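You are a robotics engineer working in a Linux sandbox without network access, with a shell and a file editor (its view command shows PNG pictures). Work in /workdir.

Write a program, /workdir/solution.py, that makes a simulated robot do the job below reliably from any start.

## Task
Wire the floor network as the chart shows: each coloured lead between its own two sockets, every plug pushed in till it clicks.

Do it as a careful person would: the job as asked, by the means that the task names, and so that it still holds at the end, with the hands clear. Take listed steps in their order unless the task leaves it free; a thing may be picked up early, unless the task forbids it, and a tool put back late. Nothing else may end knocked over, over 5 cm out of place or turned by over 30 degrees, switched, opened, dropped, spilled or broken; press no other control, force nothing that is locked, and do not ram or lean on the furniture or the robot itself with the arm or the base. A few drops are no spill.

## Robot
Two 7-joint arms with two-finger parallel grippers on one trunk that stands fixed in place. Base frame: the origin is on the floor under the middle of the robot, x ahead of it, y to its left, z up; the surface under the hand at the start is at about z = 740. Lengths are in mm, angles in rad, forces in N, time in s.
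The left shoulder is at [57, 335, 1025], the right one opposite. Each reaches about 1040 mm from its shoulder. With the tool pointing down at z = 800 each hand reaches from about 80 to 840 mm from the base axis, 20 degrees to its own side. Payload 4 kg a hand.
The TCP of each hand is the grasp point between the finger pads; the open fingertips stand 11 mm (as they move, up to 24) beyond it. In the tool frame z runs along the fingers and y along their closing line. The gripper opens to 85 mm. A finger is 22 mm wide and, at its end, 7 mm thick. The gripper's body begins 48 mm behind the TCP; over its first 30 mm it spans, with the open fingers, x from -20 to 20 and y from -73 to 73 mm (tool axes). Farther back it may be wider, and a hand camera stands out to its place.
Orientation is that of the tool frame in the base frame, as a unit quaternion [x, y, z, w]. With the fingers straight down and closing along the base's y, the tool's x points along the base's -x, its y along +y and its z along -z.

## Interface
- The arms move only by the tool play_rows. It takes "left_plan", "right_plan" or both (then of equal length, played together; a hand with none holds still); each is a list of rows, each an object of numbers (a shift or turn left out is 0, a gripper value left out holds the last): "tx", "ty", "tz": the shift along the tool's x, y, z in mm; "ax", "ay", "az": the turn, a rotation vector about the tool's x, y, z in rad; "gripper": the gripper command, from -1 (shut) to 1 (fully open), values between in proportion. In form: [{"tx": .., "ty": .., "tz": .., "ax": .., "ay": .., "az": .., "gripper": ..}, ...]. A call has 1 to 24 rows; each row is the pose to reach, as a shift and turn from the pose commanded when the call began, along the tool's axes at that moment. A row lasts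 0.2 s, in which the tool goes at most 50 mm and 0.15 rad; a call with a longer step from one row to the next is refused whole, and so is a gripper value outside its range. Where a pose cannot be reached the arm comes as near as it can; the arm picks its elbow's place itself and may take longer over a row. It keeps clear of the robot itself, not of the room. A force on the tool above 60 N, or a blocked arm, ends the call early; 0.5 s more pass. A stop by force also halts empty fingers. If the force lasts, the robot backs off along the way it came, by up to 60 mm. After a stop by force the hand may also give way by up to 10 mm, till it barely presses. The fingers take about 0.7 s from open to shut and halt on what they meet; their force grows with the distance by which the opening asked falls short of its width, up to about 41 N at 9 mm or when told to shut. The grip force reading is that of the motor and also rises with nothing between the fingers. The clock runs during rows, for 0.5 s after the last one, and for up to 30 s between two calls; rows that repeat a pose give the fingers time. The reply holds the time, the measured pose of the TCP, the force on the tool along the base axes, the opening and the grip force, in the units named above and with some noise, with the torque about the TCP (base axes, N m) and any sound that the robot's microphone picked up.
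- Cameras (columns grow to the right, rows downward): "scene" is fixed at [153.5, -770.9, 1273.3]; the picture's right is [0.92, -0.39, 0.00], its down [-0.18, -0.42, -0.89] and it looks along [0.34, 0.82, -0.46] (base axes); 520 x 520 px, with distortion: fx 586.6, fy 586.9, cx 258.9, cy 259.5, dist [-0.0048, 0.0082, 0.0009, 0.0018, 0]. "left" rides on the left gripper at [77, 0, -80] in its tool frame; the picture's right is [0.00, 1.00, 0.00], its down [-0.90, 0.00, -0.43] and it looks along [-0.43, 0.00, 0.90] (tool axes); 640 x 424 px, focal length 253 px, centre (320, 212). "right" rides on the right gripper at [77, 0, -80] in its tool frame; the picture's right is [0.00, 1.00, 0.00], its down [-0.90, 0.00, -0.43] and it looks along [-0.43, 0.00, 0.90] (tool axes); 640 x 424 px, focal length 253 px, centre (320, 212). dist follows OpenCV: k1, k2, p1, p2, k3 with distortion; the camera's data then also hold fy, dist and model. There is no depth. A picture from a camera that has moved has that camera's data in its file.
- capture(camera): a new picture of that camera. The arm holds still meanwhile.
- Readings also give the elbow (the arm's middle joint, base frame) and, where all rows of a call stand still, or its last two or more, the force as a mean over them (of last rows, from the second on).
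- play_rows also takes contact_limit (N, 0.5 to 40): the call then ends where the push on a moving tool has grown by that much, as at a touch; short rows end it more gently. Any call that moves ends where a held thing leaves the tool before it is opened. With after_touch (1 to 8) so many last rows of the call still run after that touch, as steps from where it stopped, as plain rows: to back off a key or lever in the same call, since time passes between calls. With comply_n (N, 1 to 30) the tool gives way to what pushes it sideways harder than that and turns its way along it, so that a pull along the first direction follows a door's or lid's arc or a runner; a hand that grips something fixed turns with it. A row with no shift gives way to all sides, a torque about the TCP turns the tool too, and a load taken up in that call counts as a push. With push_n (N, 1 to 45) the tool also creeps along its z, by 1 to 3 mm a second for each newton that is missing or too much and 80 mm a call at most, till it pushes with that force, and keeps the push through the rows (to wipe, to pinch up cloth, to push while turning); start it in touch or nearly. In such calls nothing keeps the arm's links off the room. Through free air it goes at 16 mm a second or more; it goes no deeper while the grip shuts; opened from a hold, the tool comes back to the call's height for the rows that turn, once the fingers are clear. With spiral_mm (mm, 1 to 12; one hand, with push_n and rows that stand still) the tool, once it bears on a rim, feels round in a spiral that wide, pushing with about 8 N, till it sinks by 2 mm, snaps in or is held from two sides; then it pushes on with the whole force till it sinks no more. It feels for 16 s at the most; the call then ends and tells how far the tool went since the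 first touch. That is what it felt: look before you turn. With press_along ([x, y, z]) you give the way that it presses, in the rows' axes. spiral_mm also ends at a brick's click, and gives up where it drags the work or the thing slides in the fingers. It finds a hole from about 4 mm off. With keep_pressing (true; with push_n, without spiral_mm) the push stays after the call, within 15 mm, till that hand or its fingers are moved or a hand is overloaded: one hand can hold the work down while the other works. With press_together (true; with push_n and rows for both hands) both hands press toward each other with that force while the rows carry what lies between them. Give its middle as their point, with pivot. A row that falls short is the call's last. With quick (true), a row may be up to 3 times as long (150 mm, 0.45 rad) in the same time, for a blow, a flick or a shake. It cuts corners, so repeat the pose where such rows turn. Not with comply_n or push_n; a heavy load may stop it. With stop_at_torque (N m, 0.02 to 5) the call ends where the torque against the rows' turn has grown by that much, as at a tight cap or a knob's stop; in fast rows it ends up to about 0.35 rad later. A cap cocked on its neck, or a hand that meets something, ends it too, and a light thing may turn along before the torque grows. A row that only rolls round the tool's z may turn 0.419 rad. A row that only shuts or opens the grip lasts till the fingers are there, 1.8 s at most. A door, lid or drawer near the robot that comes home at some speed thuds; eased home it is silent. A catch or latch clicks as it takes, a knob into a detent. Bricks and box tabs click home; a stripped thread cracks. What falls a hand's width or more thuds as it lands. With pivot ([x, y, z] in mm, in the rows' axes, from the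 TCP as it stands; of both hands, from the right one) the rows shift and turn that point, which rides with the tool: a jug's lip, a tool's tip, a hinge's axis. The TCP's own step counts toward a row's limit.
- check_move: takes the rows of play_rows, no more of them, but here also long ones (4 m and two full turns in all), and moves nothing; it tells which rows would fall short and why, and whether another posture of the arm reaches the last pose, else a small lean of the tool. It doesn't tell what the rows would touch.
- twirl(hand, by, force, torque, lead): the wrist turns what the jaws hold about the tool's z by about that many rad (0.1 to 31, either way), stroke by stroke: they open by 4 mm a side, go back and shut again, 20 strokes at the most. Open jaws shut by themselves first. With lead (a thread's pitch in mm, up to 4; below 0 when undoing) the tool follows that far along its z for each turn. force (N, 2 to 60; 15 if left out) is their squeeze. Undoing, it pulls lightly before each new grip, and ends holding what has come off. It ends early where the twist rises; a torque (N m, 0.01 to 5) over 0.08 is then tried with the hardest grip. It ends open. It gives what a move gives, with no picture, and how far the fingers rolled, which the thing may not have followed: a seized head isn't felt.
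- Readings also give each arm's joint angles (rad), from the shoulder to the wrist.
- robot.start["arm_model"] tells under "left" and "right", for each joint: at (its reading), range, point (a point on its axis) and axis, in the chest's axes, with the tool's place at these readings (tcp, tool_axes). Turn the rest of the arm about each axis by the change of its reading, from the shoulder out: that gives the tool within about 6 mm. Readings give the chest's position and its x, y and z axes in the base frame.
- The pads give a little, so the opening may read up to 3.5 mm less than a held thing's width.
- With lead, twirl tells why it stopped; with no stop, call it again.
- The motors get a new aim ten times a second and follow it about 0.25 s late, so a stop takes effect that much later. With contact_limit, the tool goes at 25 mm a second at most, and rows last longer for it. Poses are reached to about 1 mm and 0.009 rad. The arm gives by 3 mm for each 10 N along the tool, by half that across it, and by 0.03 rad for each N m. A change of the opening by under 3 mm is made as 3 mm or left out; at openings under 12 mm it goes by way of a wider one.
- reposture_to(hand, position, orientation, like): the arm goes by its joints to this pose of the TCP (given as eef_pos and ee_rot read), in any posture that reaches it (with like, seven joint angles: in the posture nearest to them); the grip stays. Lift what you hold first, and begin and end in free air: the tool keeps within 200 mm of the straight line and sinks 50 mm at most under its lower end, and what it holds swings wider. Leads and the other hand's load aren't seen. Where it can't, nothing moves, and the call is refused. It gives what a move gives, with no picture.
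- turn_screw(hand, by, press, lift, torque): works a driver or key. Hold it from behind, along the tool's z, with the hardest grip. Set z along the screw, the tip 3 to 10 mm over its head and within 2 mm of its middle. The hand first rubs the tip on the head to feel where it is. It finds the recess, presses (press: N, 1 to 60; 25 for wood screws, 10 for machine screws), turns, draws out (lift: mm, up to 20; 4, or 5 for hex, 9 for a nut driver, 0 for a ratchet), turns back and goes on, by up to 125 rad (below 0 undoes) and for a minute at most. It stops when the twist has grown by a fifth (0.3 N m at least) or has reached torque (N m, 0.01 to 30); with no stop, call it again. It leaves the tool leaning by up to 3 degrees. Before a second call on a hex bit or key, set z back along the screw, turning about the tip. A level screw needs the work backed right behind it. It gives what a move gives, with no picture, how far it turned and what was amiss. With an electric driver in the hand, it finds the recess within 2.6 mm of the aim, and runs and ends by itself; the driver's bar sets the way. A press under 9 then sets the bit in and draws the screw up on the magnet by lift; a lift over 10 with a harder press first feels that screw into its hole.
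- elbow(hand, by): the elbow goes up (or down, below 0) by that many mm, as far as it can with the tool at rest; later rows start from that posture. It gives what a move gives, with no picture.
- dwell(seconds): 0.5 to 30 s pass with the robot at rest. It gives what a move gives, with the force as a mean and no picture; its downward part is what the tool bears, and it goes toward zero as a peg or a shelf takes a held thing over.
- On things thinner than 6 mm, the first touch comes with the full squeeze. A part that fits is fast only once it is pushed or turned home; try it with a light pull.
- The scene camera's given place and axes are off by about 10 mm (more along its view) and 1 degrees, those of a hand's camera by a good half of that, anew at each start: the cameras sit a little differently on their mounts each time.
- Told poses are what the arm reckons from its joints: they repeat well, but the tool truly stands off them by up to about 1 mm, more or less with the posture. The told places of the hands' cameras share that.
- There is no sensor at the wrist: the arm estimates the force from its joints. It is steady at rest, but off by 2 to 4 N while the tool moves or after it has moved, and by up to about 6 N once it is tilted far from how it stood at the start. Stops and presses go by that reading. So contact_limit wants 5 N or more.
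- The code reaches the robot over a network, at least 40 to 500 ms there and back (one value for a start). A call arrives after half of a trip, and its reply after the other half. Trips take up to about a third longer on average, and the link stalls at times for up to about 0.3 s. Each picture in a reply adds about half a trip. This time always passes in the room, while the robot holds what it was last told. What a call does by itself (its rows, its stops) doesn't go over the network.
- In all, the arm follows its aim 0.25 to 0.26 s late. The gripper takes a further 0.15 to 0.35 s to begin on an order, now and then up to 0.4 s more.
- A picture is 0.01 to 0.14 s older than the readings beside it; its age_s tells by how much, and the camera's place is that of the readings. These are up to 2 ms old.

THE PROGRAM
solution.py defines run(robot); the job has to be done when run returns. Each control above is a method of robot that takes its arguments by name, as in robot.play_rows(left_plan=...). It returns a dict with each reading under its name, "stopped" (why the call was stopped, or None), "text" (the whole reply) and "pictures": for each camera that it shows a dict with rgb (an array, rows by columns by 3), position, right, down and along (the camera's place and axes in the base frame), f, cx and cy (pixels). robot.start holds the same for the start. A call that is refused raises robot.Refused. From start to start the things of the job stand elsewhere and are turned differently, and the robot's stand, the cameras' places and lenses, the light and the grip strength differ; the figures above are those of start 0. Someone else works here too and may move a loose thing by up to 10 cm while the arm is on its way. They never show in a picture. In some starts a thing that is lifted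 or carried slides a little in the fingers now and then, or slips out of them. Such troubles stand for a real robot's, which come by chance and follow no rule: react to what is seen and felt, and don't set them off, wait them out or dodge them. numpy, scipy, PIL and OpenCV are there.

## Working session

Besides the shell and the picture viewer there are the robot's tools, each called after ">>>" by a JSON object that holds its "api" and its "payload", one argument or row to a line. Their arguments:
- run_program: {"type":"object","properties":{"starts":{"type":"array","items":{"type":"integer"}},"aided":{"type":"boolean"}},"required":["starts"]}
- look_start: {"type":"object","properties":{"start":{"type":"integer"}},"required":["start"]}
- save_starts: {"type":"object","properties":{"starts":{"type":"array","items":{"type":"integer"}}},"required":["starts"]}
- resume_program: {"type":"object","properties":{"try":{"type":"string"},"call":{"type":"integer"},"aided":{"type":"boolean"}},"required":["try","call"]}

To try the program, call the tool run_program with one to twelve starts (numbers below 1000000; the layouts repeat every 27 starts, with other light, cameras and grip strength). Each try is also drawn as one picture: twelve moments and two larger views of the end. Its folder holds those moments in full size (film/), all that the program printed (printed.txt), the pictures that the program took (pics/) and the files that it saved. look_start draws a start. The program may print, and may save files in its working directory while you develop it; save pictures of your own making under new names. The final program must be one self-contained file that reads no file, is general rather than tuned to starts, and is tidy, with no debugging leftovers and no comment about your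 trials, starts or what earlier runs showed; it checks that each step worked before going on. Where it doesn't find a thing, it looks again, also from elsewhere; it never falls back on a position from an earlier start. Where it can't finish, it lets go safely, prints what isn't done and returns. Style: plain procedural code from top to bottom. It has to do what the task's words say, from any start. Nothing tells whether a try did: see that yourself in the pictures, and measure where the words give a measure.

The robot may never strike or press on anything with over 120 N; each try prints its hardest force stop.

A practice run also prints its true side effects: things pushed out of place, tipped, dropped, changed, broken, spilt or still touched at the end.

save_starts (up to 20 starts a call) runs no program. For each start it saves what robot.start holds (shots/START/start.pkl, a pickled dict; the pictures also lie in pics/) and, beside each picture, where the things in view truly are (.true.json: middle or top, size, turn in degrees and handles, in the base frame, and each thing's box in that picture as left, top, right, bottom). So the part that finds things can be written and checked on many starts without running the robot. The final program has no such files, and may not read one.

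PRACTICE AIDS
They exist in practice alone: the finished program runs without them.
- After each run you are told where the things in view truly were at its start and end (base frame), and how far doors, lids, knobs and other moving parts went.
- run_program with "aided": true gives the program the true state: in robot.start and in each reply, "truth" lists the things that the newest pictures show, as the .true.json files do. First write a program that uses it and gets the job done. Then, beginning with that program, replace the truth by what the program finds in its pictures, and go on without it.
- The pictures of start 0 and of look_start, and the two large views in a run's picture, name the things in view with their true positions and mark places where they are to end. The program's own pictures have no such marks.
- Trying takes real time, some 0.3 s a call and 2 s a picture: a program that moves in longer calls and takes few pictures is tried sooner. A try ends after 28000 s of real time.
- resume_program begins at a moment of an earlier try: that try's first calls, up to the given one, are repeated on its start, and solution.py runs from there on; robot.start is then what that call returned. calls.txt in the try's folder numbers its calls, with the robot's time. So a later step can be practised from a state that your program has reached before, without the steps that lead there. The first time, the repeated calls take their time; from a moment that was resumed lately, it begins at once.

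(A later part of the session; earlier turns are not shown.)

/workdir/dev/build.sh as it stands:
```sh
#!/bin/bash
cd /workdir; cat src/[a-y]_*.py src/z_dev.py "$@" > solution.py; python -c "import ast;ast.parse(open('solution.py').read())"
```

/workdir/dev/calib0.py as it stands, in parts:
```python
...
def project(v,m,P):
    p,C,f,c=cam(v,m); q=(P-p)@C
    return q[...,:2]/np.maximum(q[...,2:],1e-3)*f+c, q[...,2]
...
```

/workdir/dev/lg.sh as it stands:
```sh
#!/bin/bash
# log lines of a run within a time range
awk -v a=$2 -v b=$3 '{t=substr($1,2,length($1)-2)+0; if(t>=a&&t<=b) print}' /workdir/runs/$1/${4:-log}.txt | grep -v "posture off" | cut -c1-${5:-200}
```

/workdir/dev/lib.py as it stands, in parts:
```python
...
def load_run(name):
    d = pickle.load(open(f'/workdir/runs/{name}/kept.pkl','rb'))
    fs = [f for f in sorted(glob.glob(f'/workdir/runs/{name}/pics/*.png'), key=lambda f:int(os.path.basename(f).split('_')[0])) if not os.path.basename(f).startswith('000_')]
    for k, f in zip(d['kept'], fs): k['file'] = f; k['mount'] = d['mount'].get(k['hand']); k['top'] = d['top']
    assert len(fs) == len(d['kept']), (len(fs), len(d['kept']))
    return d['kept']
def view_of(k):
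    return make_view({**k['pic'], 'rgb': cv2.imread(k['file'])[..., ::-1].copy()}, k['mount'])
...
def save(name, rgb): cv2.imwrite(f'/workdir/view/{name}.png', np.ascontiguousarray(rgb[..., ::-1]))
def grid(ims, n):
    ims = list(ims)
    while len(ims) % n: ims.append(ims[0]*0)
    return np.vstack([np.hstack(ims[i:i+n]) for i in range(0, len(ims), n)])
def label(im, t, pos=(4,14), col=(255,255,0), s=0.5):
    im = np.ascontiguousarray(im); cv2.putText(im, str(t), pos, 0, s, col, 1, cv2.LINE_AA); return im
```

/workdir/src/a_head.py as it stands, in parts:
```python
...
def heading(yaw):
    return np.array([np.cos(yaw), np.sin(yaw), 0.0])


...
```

```bash
cd /workdir; for s in 16 21; do mkdir -p data/019_start$s; cp -r runs/019_start$s/pics runs/019_start$s/kept.pkl data/019_start$s/; grep "ROLL\|short by\|grasped\|OUTCOME\|BAD\|STOPPED\|thud\|NOT HOME\|SLIDE\|NONE\|close" runs/019_start$s/log.txt | sed "s/{'hand': //; s/'route.*//; s/np.float64//g; s/tip err.*//; s/fit.*//; s/'swivel'.*'pitch'//" | cut -c1-75 | cut -d' ' -f2- | tr '\n' '|' | sed 's/ROLL/\nROLL/g'; echo; echo; done
cat > dev/zoom.py <<'EOF'
exec(open('/workdir/dev/lib.py').read())
rows=[]
for r in sys.argv[1:]:
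  ks = load_run(r)
  for i,k in enumerate(ks):
    if k['tag'][0]=='held':
        plug=k['tag'][3]; ims=[]
        for kk in ks[i-3:i+1]:
            v=view_of(kk); px=project(v,plug['at']+8*heading(plug['yaw']))
            n=80 if kk is k else 40
            ims.append(cv2.resize(cv2.getRectSubPix(v['rgb'],(n,n),tuple(map(float,px))),(120,120),interpolation=cv2.INTER_CUBIC))
        rows.append(label(np.hstack(ims),f"{k['reading']['time_s']:.0f} w{k['reading'][k['hand']+'_width']} {np.round(k['tag'][2]['gold'],2)}",col=(255,0,255)))
save('a',grid(rows,4))
EOF
python dev/zoom.py 019_start16 019_start21
```

```text
SLIDE ([-242.0, 57.0, 28.0], [-263.0, 91.0, 28.0])|close white [-302.0, 96.0, 7.0] 94 |short by 0.83 flanked False gold [-0.01, 0.18, 0.02]|grasped w 14.3 |
ROLL 1 'left', : 0.5, |close white [286.0, 78.0, 7.0] -75 |short by 0.78 flanked False gold [-0.01, 0.17, 0.0]|grasped w 14.3 |
ROLL 1 'left', : 0.35, |close white [240.0, 103.0, 9.0] -67 |check left hand would fall short: row 5, 6 (row 5: the arm would meet|OUTCOME 0.94 37.7|
ROLL -1 'right', : 0.5, |close white [242.0, 103.0, 8.0] -67 |short by 0.31 flanked True gold [0.01, 0.21, -0.02]|grasped w 14.3 |
ROLL -1 'right', : 0.35, |close white [271.0, 177.0, 9.0] -84 |short by 0.96 flanked False gold [0.0, 0.21, -0.03]|grasped w 14.3 |
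ROLL -1 'right', : 0.15, |close white [278.0, 185.0, 10.0] -81 |short by 0.58 flanked True gold [-0.03, 0.06, -0.02]|grasped w 14.3 |
ROLL 1 'left', : 0.35, |close white [301.0, 182.0, 7.0] -78 |check left hand would fall short: row 5, 6 (row 5: the arm would meet|OUTCOME 0.92 112.24|close white [301.0, 182.0, 7.0] -79 |short by 0.84 flanked False gold [0.03, 0.24, -0.01]|grasped w 14.3 |close green [-163.0, 204.0, 7.0] 88 |short by 0.96 flanked True gold [-0.0, 0.22, -0.01]|grasped w 14.3 |SLIDE None|
ROLL -1 'right', : 0.25, |close green [222.0, 209.0, 5.0] -90 |short by 9.94 flanked True gold [0.03, 0.22, 0.01]|BAD GRASP 22.7|SLIDE None|
ROLL -1 'right', : 0.25, |close green [222.0, 209.0, 5.0] -90 |short by 10.1 flanked True gold [0.02, 0.23, 0.0]|BAD GRASP 22.7|SLIDE None|
ROLL 1 'left', : 0.25, |close green [221.0, 208.0, 7.0] -90 |check left hand would fall short: row 5, 6 (row 5: the arm would meet|OUTCOME 0.89 125.67|SLIDE None|
ROLL 1 'left', : 0.25, |close green [221.0, 208.0, 7.0] -90 |check left hand would fall short: row 5, 6 (row 5: the arm would meet|OUTCOME 0.9 125.71|SLIDE None|
ROLL 1 'left', : 0.25, |close green [221.0, 208.0, 7.0] -90 |check left hand would fall short: row 5, 6 (row 5: the arm would meet|OUTCOME 0.9 125.69|SLIDE None|
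ROLL -1 'right', : 0.25, |close green [221.0, 208.0, 5.0] -90 |short by 10.02 flanked True gold [0.03, 0.22, 0.01]|BAD GRASP 22.7|SLIDE None|SLIDE ([161.0, 214.0, 28.0], [141.0, 249.0, 28.0])|close green [202.0, 240.0, 5.0] -89 |short by 1.17 flanked False gold [0.04, 0.25, 0.0]|grasped w 14.3 |

SLIDE ([-100.0, 58.0, 28.0], [-136.0, 112.0, 28.0])|close white [-175.0, 127.0, 7.0] 96 |short by 1.05 flanked False gold [-0.01, 0.22, 0.02]|grasped w 14.3 |
ROLL 1 'right', : 0.5, |close white [332.0, 101.0, 5.0] -82 |short by 0.43 flanked False gold [0.01, 0.2, -0.02]|grasped w 14.3 |
ROLL 1 'right', : 0.65, |close white [309.0, 87.0, 5.0] -69 |short by 0.86 flanked False gold [0.04, 0.17, -0.02]|grasped w 14.3 |
ROLL -1 'right', : 0.65, |close white [291.0, 87.0, 5.0] -61 |short by 0.77 flanked False gold [0.04, 0.15, -0.01]|grasped w 14.3 |
ROLL -1 'right', : 0.65, |close white [253.0, 128.0, 5.0] -53 |short by 0.77 flanked True gold [0.05, 0.16, -0.02]|grasped w 14.3 |
ROLL -1 'right', : 0.65, |close white [251.0, 132.0, 5.0] -54 |short by 0.48 flanked True gold [0.06, 0.16, -0.01]|grasped w 14.3 |
ROLL 1 'left', : 0.15, |close white [254.0, 128.0, 7.0] -56 |short by 0.83 flanked True gold [0.04, 0.19, -0.01]|grasped w 14.3 |close white [247.0, 101.0, 5.0] -53 |short by 0.25 flanked False gold [0.06, 0.15, -0.01]|grasped w 14.3 |close green [-183.0, 223.0, 7.0] 84 |short by 0.83 flanked False gold [0.01, 0.17, 0.01]|grasped w 14.3 |SLIDE None|
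ROLL -1 'left', : 0.65, |close green [208.0, 254.0, 7.0] -95 |short by 0.74 flanked False gold [0.02, 0.18, 0.02]|grasped w 14.3 |SLIDE None|
ROLL -1 'left', : 0.5, |close green [209.0, 251.0, 7.0] -98 |short by 0.77 flanked False gold [0.01, 0.18, 0.01]|grasped w 14.3 |SLIDE None|
ROLL 1 'left', : 0.25, |close green [206.0, 257.0, 7.0] -100 |short by 0.38 flanked False gold [0.0, 0.07, 0.01]|grasped w 14.3 |SLIDE None|
ROLL 1 'right', : 0.35, |close green [210.0, 220.0, 5.0] -89 |short by 0.65 flanked False gold [0.01, 0.16, -0.01]|grasped w 14.3 |SLIDE None|
ROLL 1 'right', : 0.35, |close green [189.0, 203.0, 5.0] -84 |short by 0.46 flanked False gold [0.01, 0.16, 0.0]|grasped w 14.3 |SLIDE None|
ROLL -1 'left', : 0.25, |close green [173.0, 201.0, 7.0] -81 |short by 0.53 flanked False gold [0.01, 0.15, 0.01]|grasped w 14.3 |SLIDE None|close green [158.0, 222.0, 5.0] -83 |short by 0.35 flanked False gold [0.02, 0.15, 0.0]|grasped w 14.3 |
```

View /workdir/view/a.png

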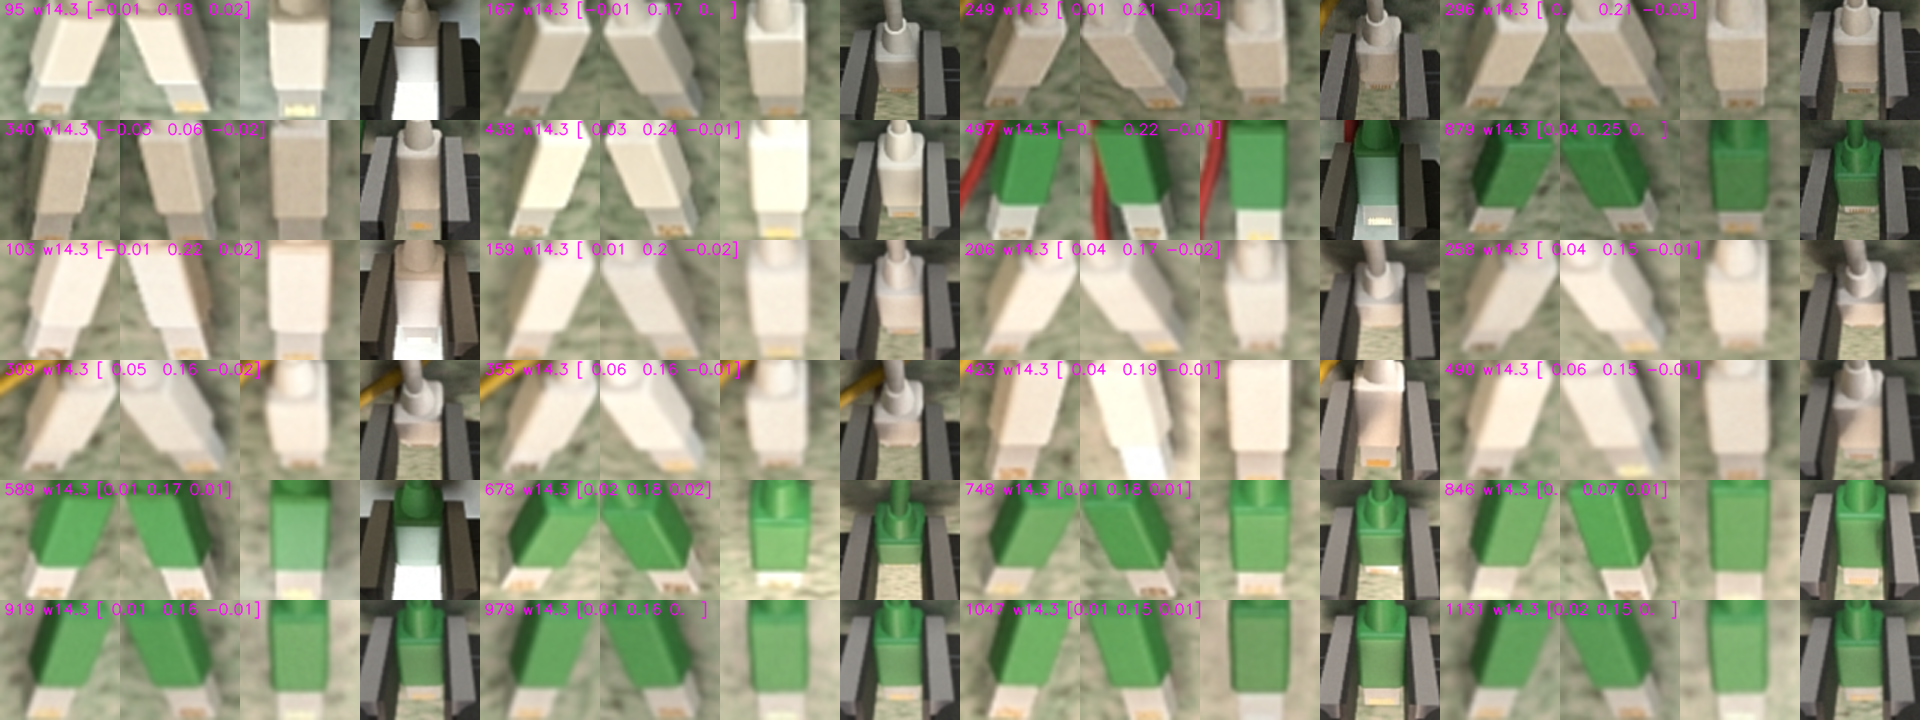

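```bash
cd /workdir && grep -h "check" runs/019_start16/log.txt | head -2 | cut -c1-400; grep -h "check " runs/018_*/log.txt | cut -c1-200 | head -20; grep -h "ROLL 1 {'hand': 'left'" runs/019_start16/log.txt | sed 's/np.float64//g' | sed -E 's/([0-9]\.[0-9]{2})[0-9]+/\1/g' | cut -c1-250 | head -4; grep -h "enter\|press\|flanked True" runs/019_*/log.txt | cut -c1-70 | grep -A2 "flanked True" | grep "enter\|press"; dev/lg.sh 019_start16 510 530 log 150; dev/lg.sh 019_start21 610 640 log 150
```

```text
[213] check left hand would fall short: row 5, 6 (row 5: the arm would meet the other arm; short by 10.0 mm and 0.436 rad; no clear posture reaches the last pose from here; it does with the tool turned by [0.052, 0.506, -0.087] rad about the base axes)
[386] check left hand would fall short: row 5, 6 (row 5: the arm would meet the other arm; short by 9.0 mm and 0.454 rad; no clear posture reaches the last pose from here; it does with the tool turned by [0.122, 0.506, -0.087] rad about the base axes)
[126] ROLL 1 {'hand': 'left', 'swivel': (0.70), 'flipped': True, 'cost': (2.07), 'pitch': 0.5, 'route': [((271.16), (111.52), 50, (-1.32), (0.0)), ((271.16), (111.52), 50, (-1.32), (1.05)), ((271.16), (111.52), 26, (-1.32), (1.05))]}
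[195] ROLL 1 {'hand': 'left', 'swivel': (0.70), 'flipped': True, 'cost': (2.01), 'pitch': 0.35, 'route': [((288.99), (147.62), 50, (-1.22), (0.0)), ((288.99), (147.62), 50, (-1.22), (1.05)), ((288.99), (147.62), 26, (-1.22), (1.05))]}
[366] ROLL 1 {'hand': 'left', 'swivel': (0.70), 'flipped': True, 'cost': (1.80), 'pitch': 0.35, 'route': [((333.66), (157.32), 50, (-1.37), (0.0)), ((333.66), (157.32), 50, (-1.37), (1.05)), ((333.66), (157.32), 26, (-1.37), (1.05))]}
[626] ROLL 1 {'hand': 'left', 'swivel': (0.50), 'flipped': True, 'cost': (1.97), 'pitch': 0.25, 'route': [((191.17), (222.19), 50, (-0.94), (0.0)), ((191.17), (222.19), 50, (-0.94), (1.05)), ((191.17), (222.19), 26, (-0.94), (1.05))]}
[447] enter 0 [-0.8, -12.1, -0.4] F [-8.0, 2.0, 2.0] w 14.3
[506] enter 0 [0.4, -9.1, -0.4] F [-11.0, 0.0, 2.0] w 14.3
[508] press 26 [0. 0.] [0.2, -13.6, -0.5] F [-25.0, 7.0, 6.0] w 14.3
[888] enter 0 [-0.2, -8.1, -0.4] F [-14.0, -4.0, 3.0] w 14.3
[890] press 26 [0. 0.] [-0.2, -13.6, -0.6] F [-29.0, -6.0, 8.0] w 14.3
[500] enter 0 [0.4, -1.1, -0.5] F [-12.0, -7.0, 3.0] w 14.3
[520] enter 4 [1.1, -4.2, 0.9] F [-12.0, -6.0, 3.0] w 14.3
[510] eased [0.1, -13.7, -0.4] F [-2.0, -2.0, -0.0] w 14.3
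[526] scan green [220.0, 208.0, 5.0] -90 fit 0.84 0.84 err [-1.4, 0.2, -1.6, 0, 0]
[526] SLIDE None
[628] scan green [206.0, 255.0, 5.0] -95 fit 0.85 0.85 err [-1.7, 0.5, -0.6, 0, 0]
[628] SLIDE None
```

```bash
cd /workdir && dev/build.sh && wc -l src/* solution.py && cat src/a_head.py src/b_vision.py
```

```text
    74 src/a_head.py
   161 src/b_vision.py
   296 src/c_plugs.py
   149 src/d_motion.py
   181 src/e_plan.py
    84 src/f_push.py
   336 src/g_work.py
    40 src/z_dev.py
  1321 solution.py
  2642 total
"""Wire the floor network: plug each coloured lead into the two sockets that the chart names.

Lengths are in mm, angles in rad, forces in N, all in the robot's base frame unless said otherwise.
"""
import itertools
import re

import cv2
import numpy as np
from scipy.ndimage import map_coordinates
from scipy.optimize import least_squares
from scipy.spatial.transform import Rotation as Rot

UP = np.array([0.0, 0.0, 1.0])
SIDE = {'left': 1, 'right': -1}

# The sockets lie in one row; this is each one's place along it, growing to the right.
SOCKETS = {**{f'ROOM {201 + i}': -278.0 + 32 * i for i in range(6)},
           **{f'HUB {name}': -32.0 + 32 * i for i, name in enumerate(['1', '2', '3', '4', '5', 'UP'])},
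           'MODEM LAN': 238.0, 'MODEM LINE': 270.0}
SOCKET_HEIGHT = 42.0
CHART = {'yellow': ('HUB UP', 'MODEM LAN'), 'white': ('ROOM 206', 'HUB 2'), 'blue': ('ROOM 205', 'HUB 4'),
         'green': ('ROOM 203', 'HUB 1'), 'red': ('ROOM 202', 'HUB 3')}

# Blocks by their lowest and highest corners: along the row, before it, above the table.
TABLE = ((-575, -95, -1), (600, 294, 0))
BOXES = ((-312, -80, 17), (302, 1, 68))
PLANK = ((-332, -90, -99), (340, 3, 18))
BEHIND = ((-700, -500, -99), (700, -95, 280))

# A plug is placed by the middle of its coloured boot.
AXIS_HEIGHT = 6.5
NOSE_TIP = 27.0

FINGER_TIP = 23.5
GRASP_OPENING = 23.0
CARRY_HEIGHT = 82.0
STAND_OFF = 16.0
ROLL = 1.05
TRIES = 4
ROUNDS = 3


def heading(yaw):
    return np.array([np.cos(yaw), np.sin(yaw), 0.0])


def wrap(angle):
    return (angle + np.pi) % (2 * np.pi) - np.pi


def tool_rot(yaw, pitch=0.0, roll=0.0):
    """Fingers down and leaning forward by pitch, the camera behind them, the whole rolled about the heading."""
    return Rot.from_euler('ZXY', [yaw, roll, -pitch]).as_matrix() * [-1, 1, -1]


def socket_place(board, along):
    """The board is (x, y, z, yaw): the origin of the socket row and the heading into the sockets."""
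    return board[:3] + np.multiply.outer(along, heading(board[3] - np.pi / 2))


def board_place(board, along, before, height):
    return socket_place(board, along) - before * heading(board[3]) + (height - SOCKET_HEIGHT) * UP


def table_height(board):
    return board[2] - SOCKET_HEIGHT


def on_board(board, points):
    """Points as (along the row, in front of the sockets, above the table)."""
    axes = np.c_[heading(board[3] - np.pi / 2), -heading(board[3]), UP]
    return (points - board[:3]) @ axes + SOCKET_HEIGHT * UP


# ---------------------------------------------------------------- cameras

def make_view(picture, mount):
    """A picture with its camera's pose, corrected by the mount's shift and turn."""
    u, _, vt = np.linalg.svd(np.c_[picture['right'], picture['down'], picture['along']])
    axes = u @ vt
    return dict(rgb=picture['rgb'], f=picture['f'], c=np.array([picture['cx'], picture['cy']]) - 0.5,
                p=np.asarray(picture['position'], float) + axes @ mount[:3],
                R=axes @ Rot.from_rotvec(mount[3:]).as_matrix())


def project(view, points):
    q = (points - view['p']) @ view['R']
    return q[..., :2] / np.maximum(q[..., 2:], 1.0) * view['f'] + view['c']


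def on_plane(view, pixels, z):
    rays = np.concatenate([(pixels - view['c']) / view['f'], np.ones(pixels.shape[:-1] + (1,))], -1) @ view['R'].T
    return view['p'] + rays * ((z - view['p'][2]) / rays[..., 2:])


def free_pixels(view):
    """255 where the camera's own black gripper is not in the way."""
    if 'free' not in view:
        light = cv2.GaussianBlur(view['rgb'].max(-1), (0, 0), 1.0)
        dark = cv2.morphologyEx((light < 0.45 * np.median(light)).astype(np.uint8), cv2.MORPH_OPEN, np.ones((3, 3)))
        labels = cv2.connectedComponents(dark)[1]
        own = np.isin(labels, np.setdiff1d(labels[-3:], [0]))
        own[:235] = False
        view['free'] = np.where(cv2.dilate(own.astype(np.uint8), np.ones((13, 13))) > 0, 0, 255).astype(np.uint8)
    return view['free']


def resample(view, origin, row_step, column_step, shape, image=None):
    """A flat map whose [i, j] shows the point origin + i row_step + j column_step, and where that was seen."""
    lens = np.array([[view['f'], 0, view['c'][0]], [0, view['f'], view['c'][1]], [0, 0, 1]])
    warp = lens @ view['R'].T @ np.c_[column_step, row_step, np.asarray(origin) - view['p']]
    flags = cv2.INTER_LINEAR | cv2.WARP_INVERSE_MAP
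    flat = cv2.warpPerspective(view['rgb'] if image is None else image, warp, shape[::-1], flags=flags)
    seen = cv2.warpPerspective(free_pixels(view), warp, shape[::-1], flags=flags) == 255
    ahead = np.add.outer(warp[2, 1] * np.arange(shape[0]), warp[2, 0] * np.arange(shape[1])) + warp[2, 2] > 0
    return flat, seen & ahead


def best_match(score, least):
    """How far the peak of a square score map lies from its middle, or None if it is weak or on the rim."""
    i, j = np.unravel_index(score.argmax(), score.shape)
    reach = len(score) // 2
    if score[i, j] < least or max(abs(i - reach), abs(j - reach)) == reach:
        return None
    before, after = score[[i - 1, i], [j, j - 1]], score[[i + 1, i], [j, j + 1]]
    return [i - reach, j - reach] + 0.5 * (before - after) / (before + after - 2 * score[i, j] - 1e-9)


def table_grain(view, origin, half):
    """The fine pattern of the table top at 1 mm a pixel, and where a patch of it is free of other things."""
    flat, seen = resample(view, origin, [1, 0, 0], [0, 1, 0], (620, 700))
    logs = np.log(flat.astype(np.float32) + 8)
    grey = logs.mean(-1)
    tint = cv2.GaussianBlur(logs - grey[..., None], (0, 0), 1.5)
    plain = np.abs(tint - np.median(tint[seen], 0)).max(-1) < 0.15
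    grain = cv2.GaussianBlur(grey, (0, 0), 0.8) - cv2.GaussianBlur(grey, (0, 0), 5)
    good = (seen & plain & (np.abs(grain) < 0.4)).astype(np.uint8)
    return grain, cv2.erode(good, np.ones((2 * half + 1, 2 * half + 1))) > 0


def calibrate(pictures, middle):
    """The camera's mount and the table's height with which the table's pattern agrees between the pictures.

    Also gives the misfit that remains, in mm.
    """
    guess, half = np.r_[np.zeros(6), 740.0], 12
    for search in (24, 5, 3):
        views = [make_view(picture, guess[:6]) for picture in pictures]
        origin = np.array([middle[0] - 310, middle[1] - 350, guess[6]])
        maps = [table_grain(view, origin, half) for view in views]
        pairs, wide = [], half + search
        for i, j in itertools.combinations(range(len(views)), 2):
            found = []
            for a, b in np.argwhere((maps[i][1] & maps[j][1])[40:-40:18, 40:-40:18]) * 18 + 40:
                patch = maps[i][0][a - half:a + half + 1, b - half:b + half + 1]
                region = maps[j][0][a - wide:a + wide + 1, b - wide:b + wide + 1]
                shift = best_match(cv2.matchTemplate(region, patch, cv2.TM_CCOEFF_NORMED), 0.65)
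                if shift is not None:
                    found.append([[a, b, 0], [a + shift[0], b + shift[1], 0]])
            if found:
                found = np.array(found) + origin
                pairs.append((i, j, project(views[i], found[:, 0]), project(views[j], found[:, 1])))
        if len(pairs) < len(views):
            return guess[:6], guess[6], np.inf

        def misfit(x):
            trial = [make_view(picture, x[:6]) for picture in pictures]
            return np.concatenate([(on_plane(trial[i], a, x[6]) - on_plane(trial[j], b, x[6]))[:, :2].ravel()
                                   for i, j, a, b in pairs])

        fit = least_squares(misfit, guess, loss='cauchy', f_scale=2.0 if search > 10 else 0.5, x_scale='jac')
        guess = fit.x
    return guess[:6], guess[6], np.median(np.abs(fit.fun))


# ---------------------------------------------------------------- the socket row

def rough_board(views, top):
    """The place and heading at which a comb of dark socket mouths fits the pictures best."""
    cell, size = 2.0, 800
    origin = np.array([600 - size * cell / 2, -size * cell / 2, top + SOCKET_HEIGHT])
    total, count = np.zeros((2, size, size), np.float32)
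    for view in views:
        light = np.log(cv2.GaussianBlur(view['rgb'].max(-1).astype(np.float32), (0, 0), 0.7) + 8)
        pits = np.minimum(cv2.morphologyEx(light, cv2.MORPH_BLACKHAT, np.ones((1, 25))), 0.8)
        flat, seen = resample(view, origin, [cell, 0, 0], [0, cell, 0], (size, size), pits)
        total += flat * seen
        count += seen
    dark = total / (count + 0.5)
    gap = np.abs(np.add.outer(np.arange(-294, 300, cell), list(SOCKETS.values())))
    comb = np.tile((2.0 * (gap < 8) - (gap < 16)).sum(1), (4, 1)).astype(np.float32)
    best, board = -np.inf, None
    for degrees in np.arange(-35, 35, 0.5):
        turn = cv2.getRotationMatrix2D((size / 2, size / 2), degrees, 1)
        turned = cv2.warpAffine(dark, turn, (size, size), flags=cv2.INTER_LINEAR | cv2.WARP_INVERSE_MAP)
        _, score, _, (j, i) = cv2.minMaxLoc(cv2.matchTemplate(turned, comb, cv2.TM_CCORR))
        if score > best:
            column, row = turn @ [j + 294 / cell, i + 1.5, 1]
            best, board = score, np.r_[origin + [row * cell, column * cell, 0], np.radians(degrees)]
    return board


def socket_pixel(view, board, along, search):
    """Where the dark mouth of an empty socket shows in the view, or None."""
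    cell, centre, right = 0.5, socket_place(board, along), heading(board[3] - np.pi / 2)
    ray = centre - view['p']
    if ray @ heading(board[3]) < 0.4 * np.linalg.norm(ray):
        return None
    i, j = np.mgrid[-14:15, -20:21] * cell
    mouth = cv2.GaussianBlur(((np.abs(i) < 4.8) & (np.abs(j) < 6.6)).astype(np.float32), (0, 0), 1.5)
    reach = int(search / cell)
    corner = centre + cell * ((14 + reach) * UP - (20 + reach) * right)
    patch, seen = resample(view, corner, -cell * UP, cell * right, (29 + 2 * reach, 41 + 2 * reach))
    if not seen.all():
        return None
    shift = best_match(cv2.matchTemplate(-patch.max(-1).astype(np.float32), mouth, cv2.TM_CCOEFF_NORMED), 0.7)
    return None if shift is None else project(view, centre + cell * (shift[1] * right - shift[0] * UP))


def fine_board(views, board, sway):
    """The board fitted to the single socket mouths, and how many were seen. It may differ by about sway."""
    start = board
    for search in (6.0, 3.0):
        sights = [(view, along, socket_pixel(view, board, along, search))
                  for view in views for along in SOCKETS.values()]
        sights = [sight for sight in sights if sight[2] is not None]

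        def misfit(trial):
            errors = [project(view, socket_place(trial, along)) - pixel for view, along, pixel in sights]
            return np.concatenate(errors + [0.5 * (trial - start) / sway * [1, 1, 1, 300]])

        board = least_squares(misfit, board, loss='soft_l1', f_scale=0.5, x_scale=[1, 1, 1, 0.003]).x
    return board, len(sights)
```

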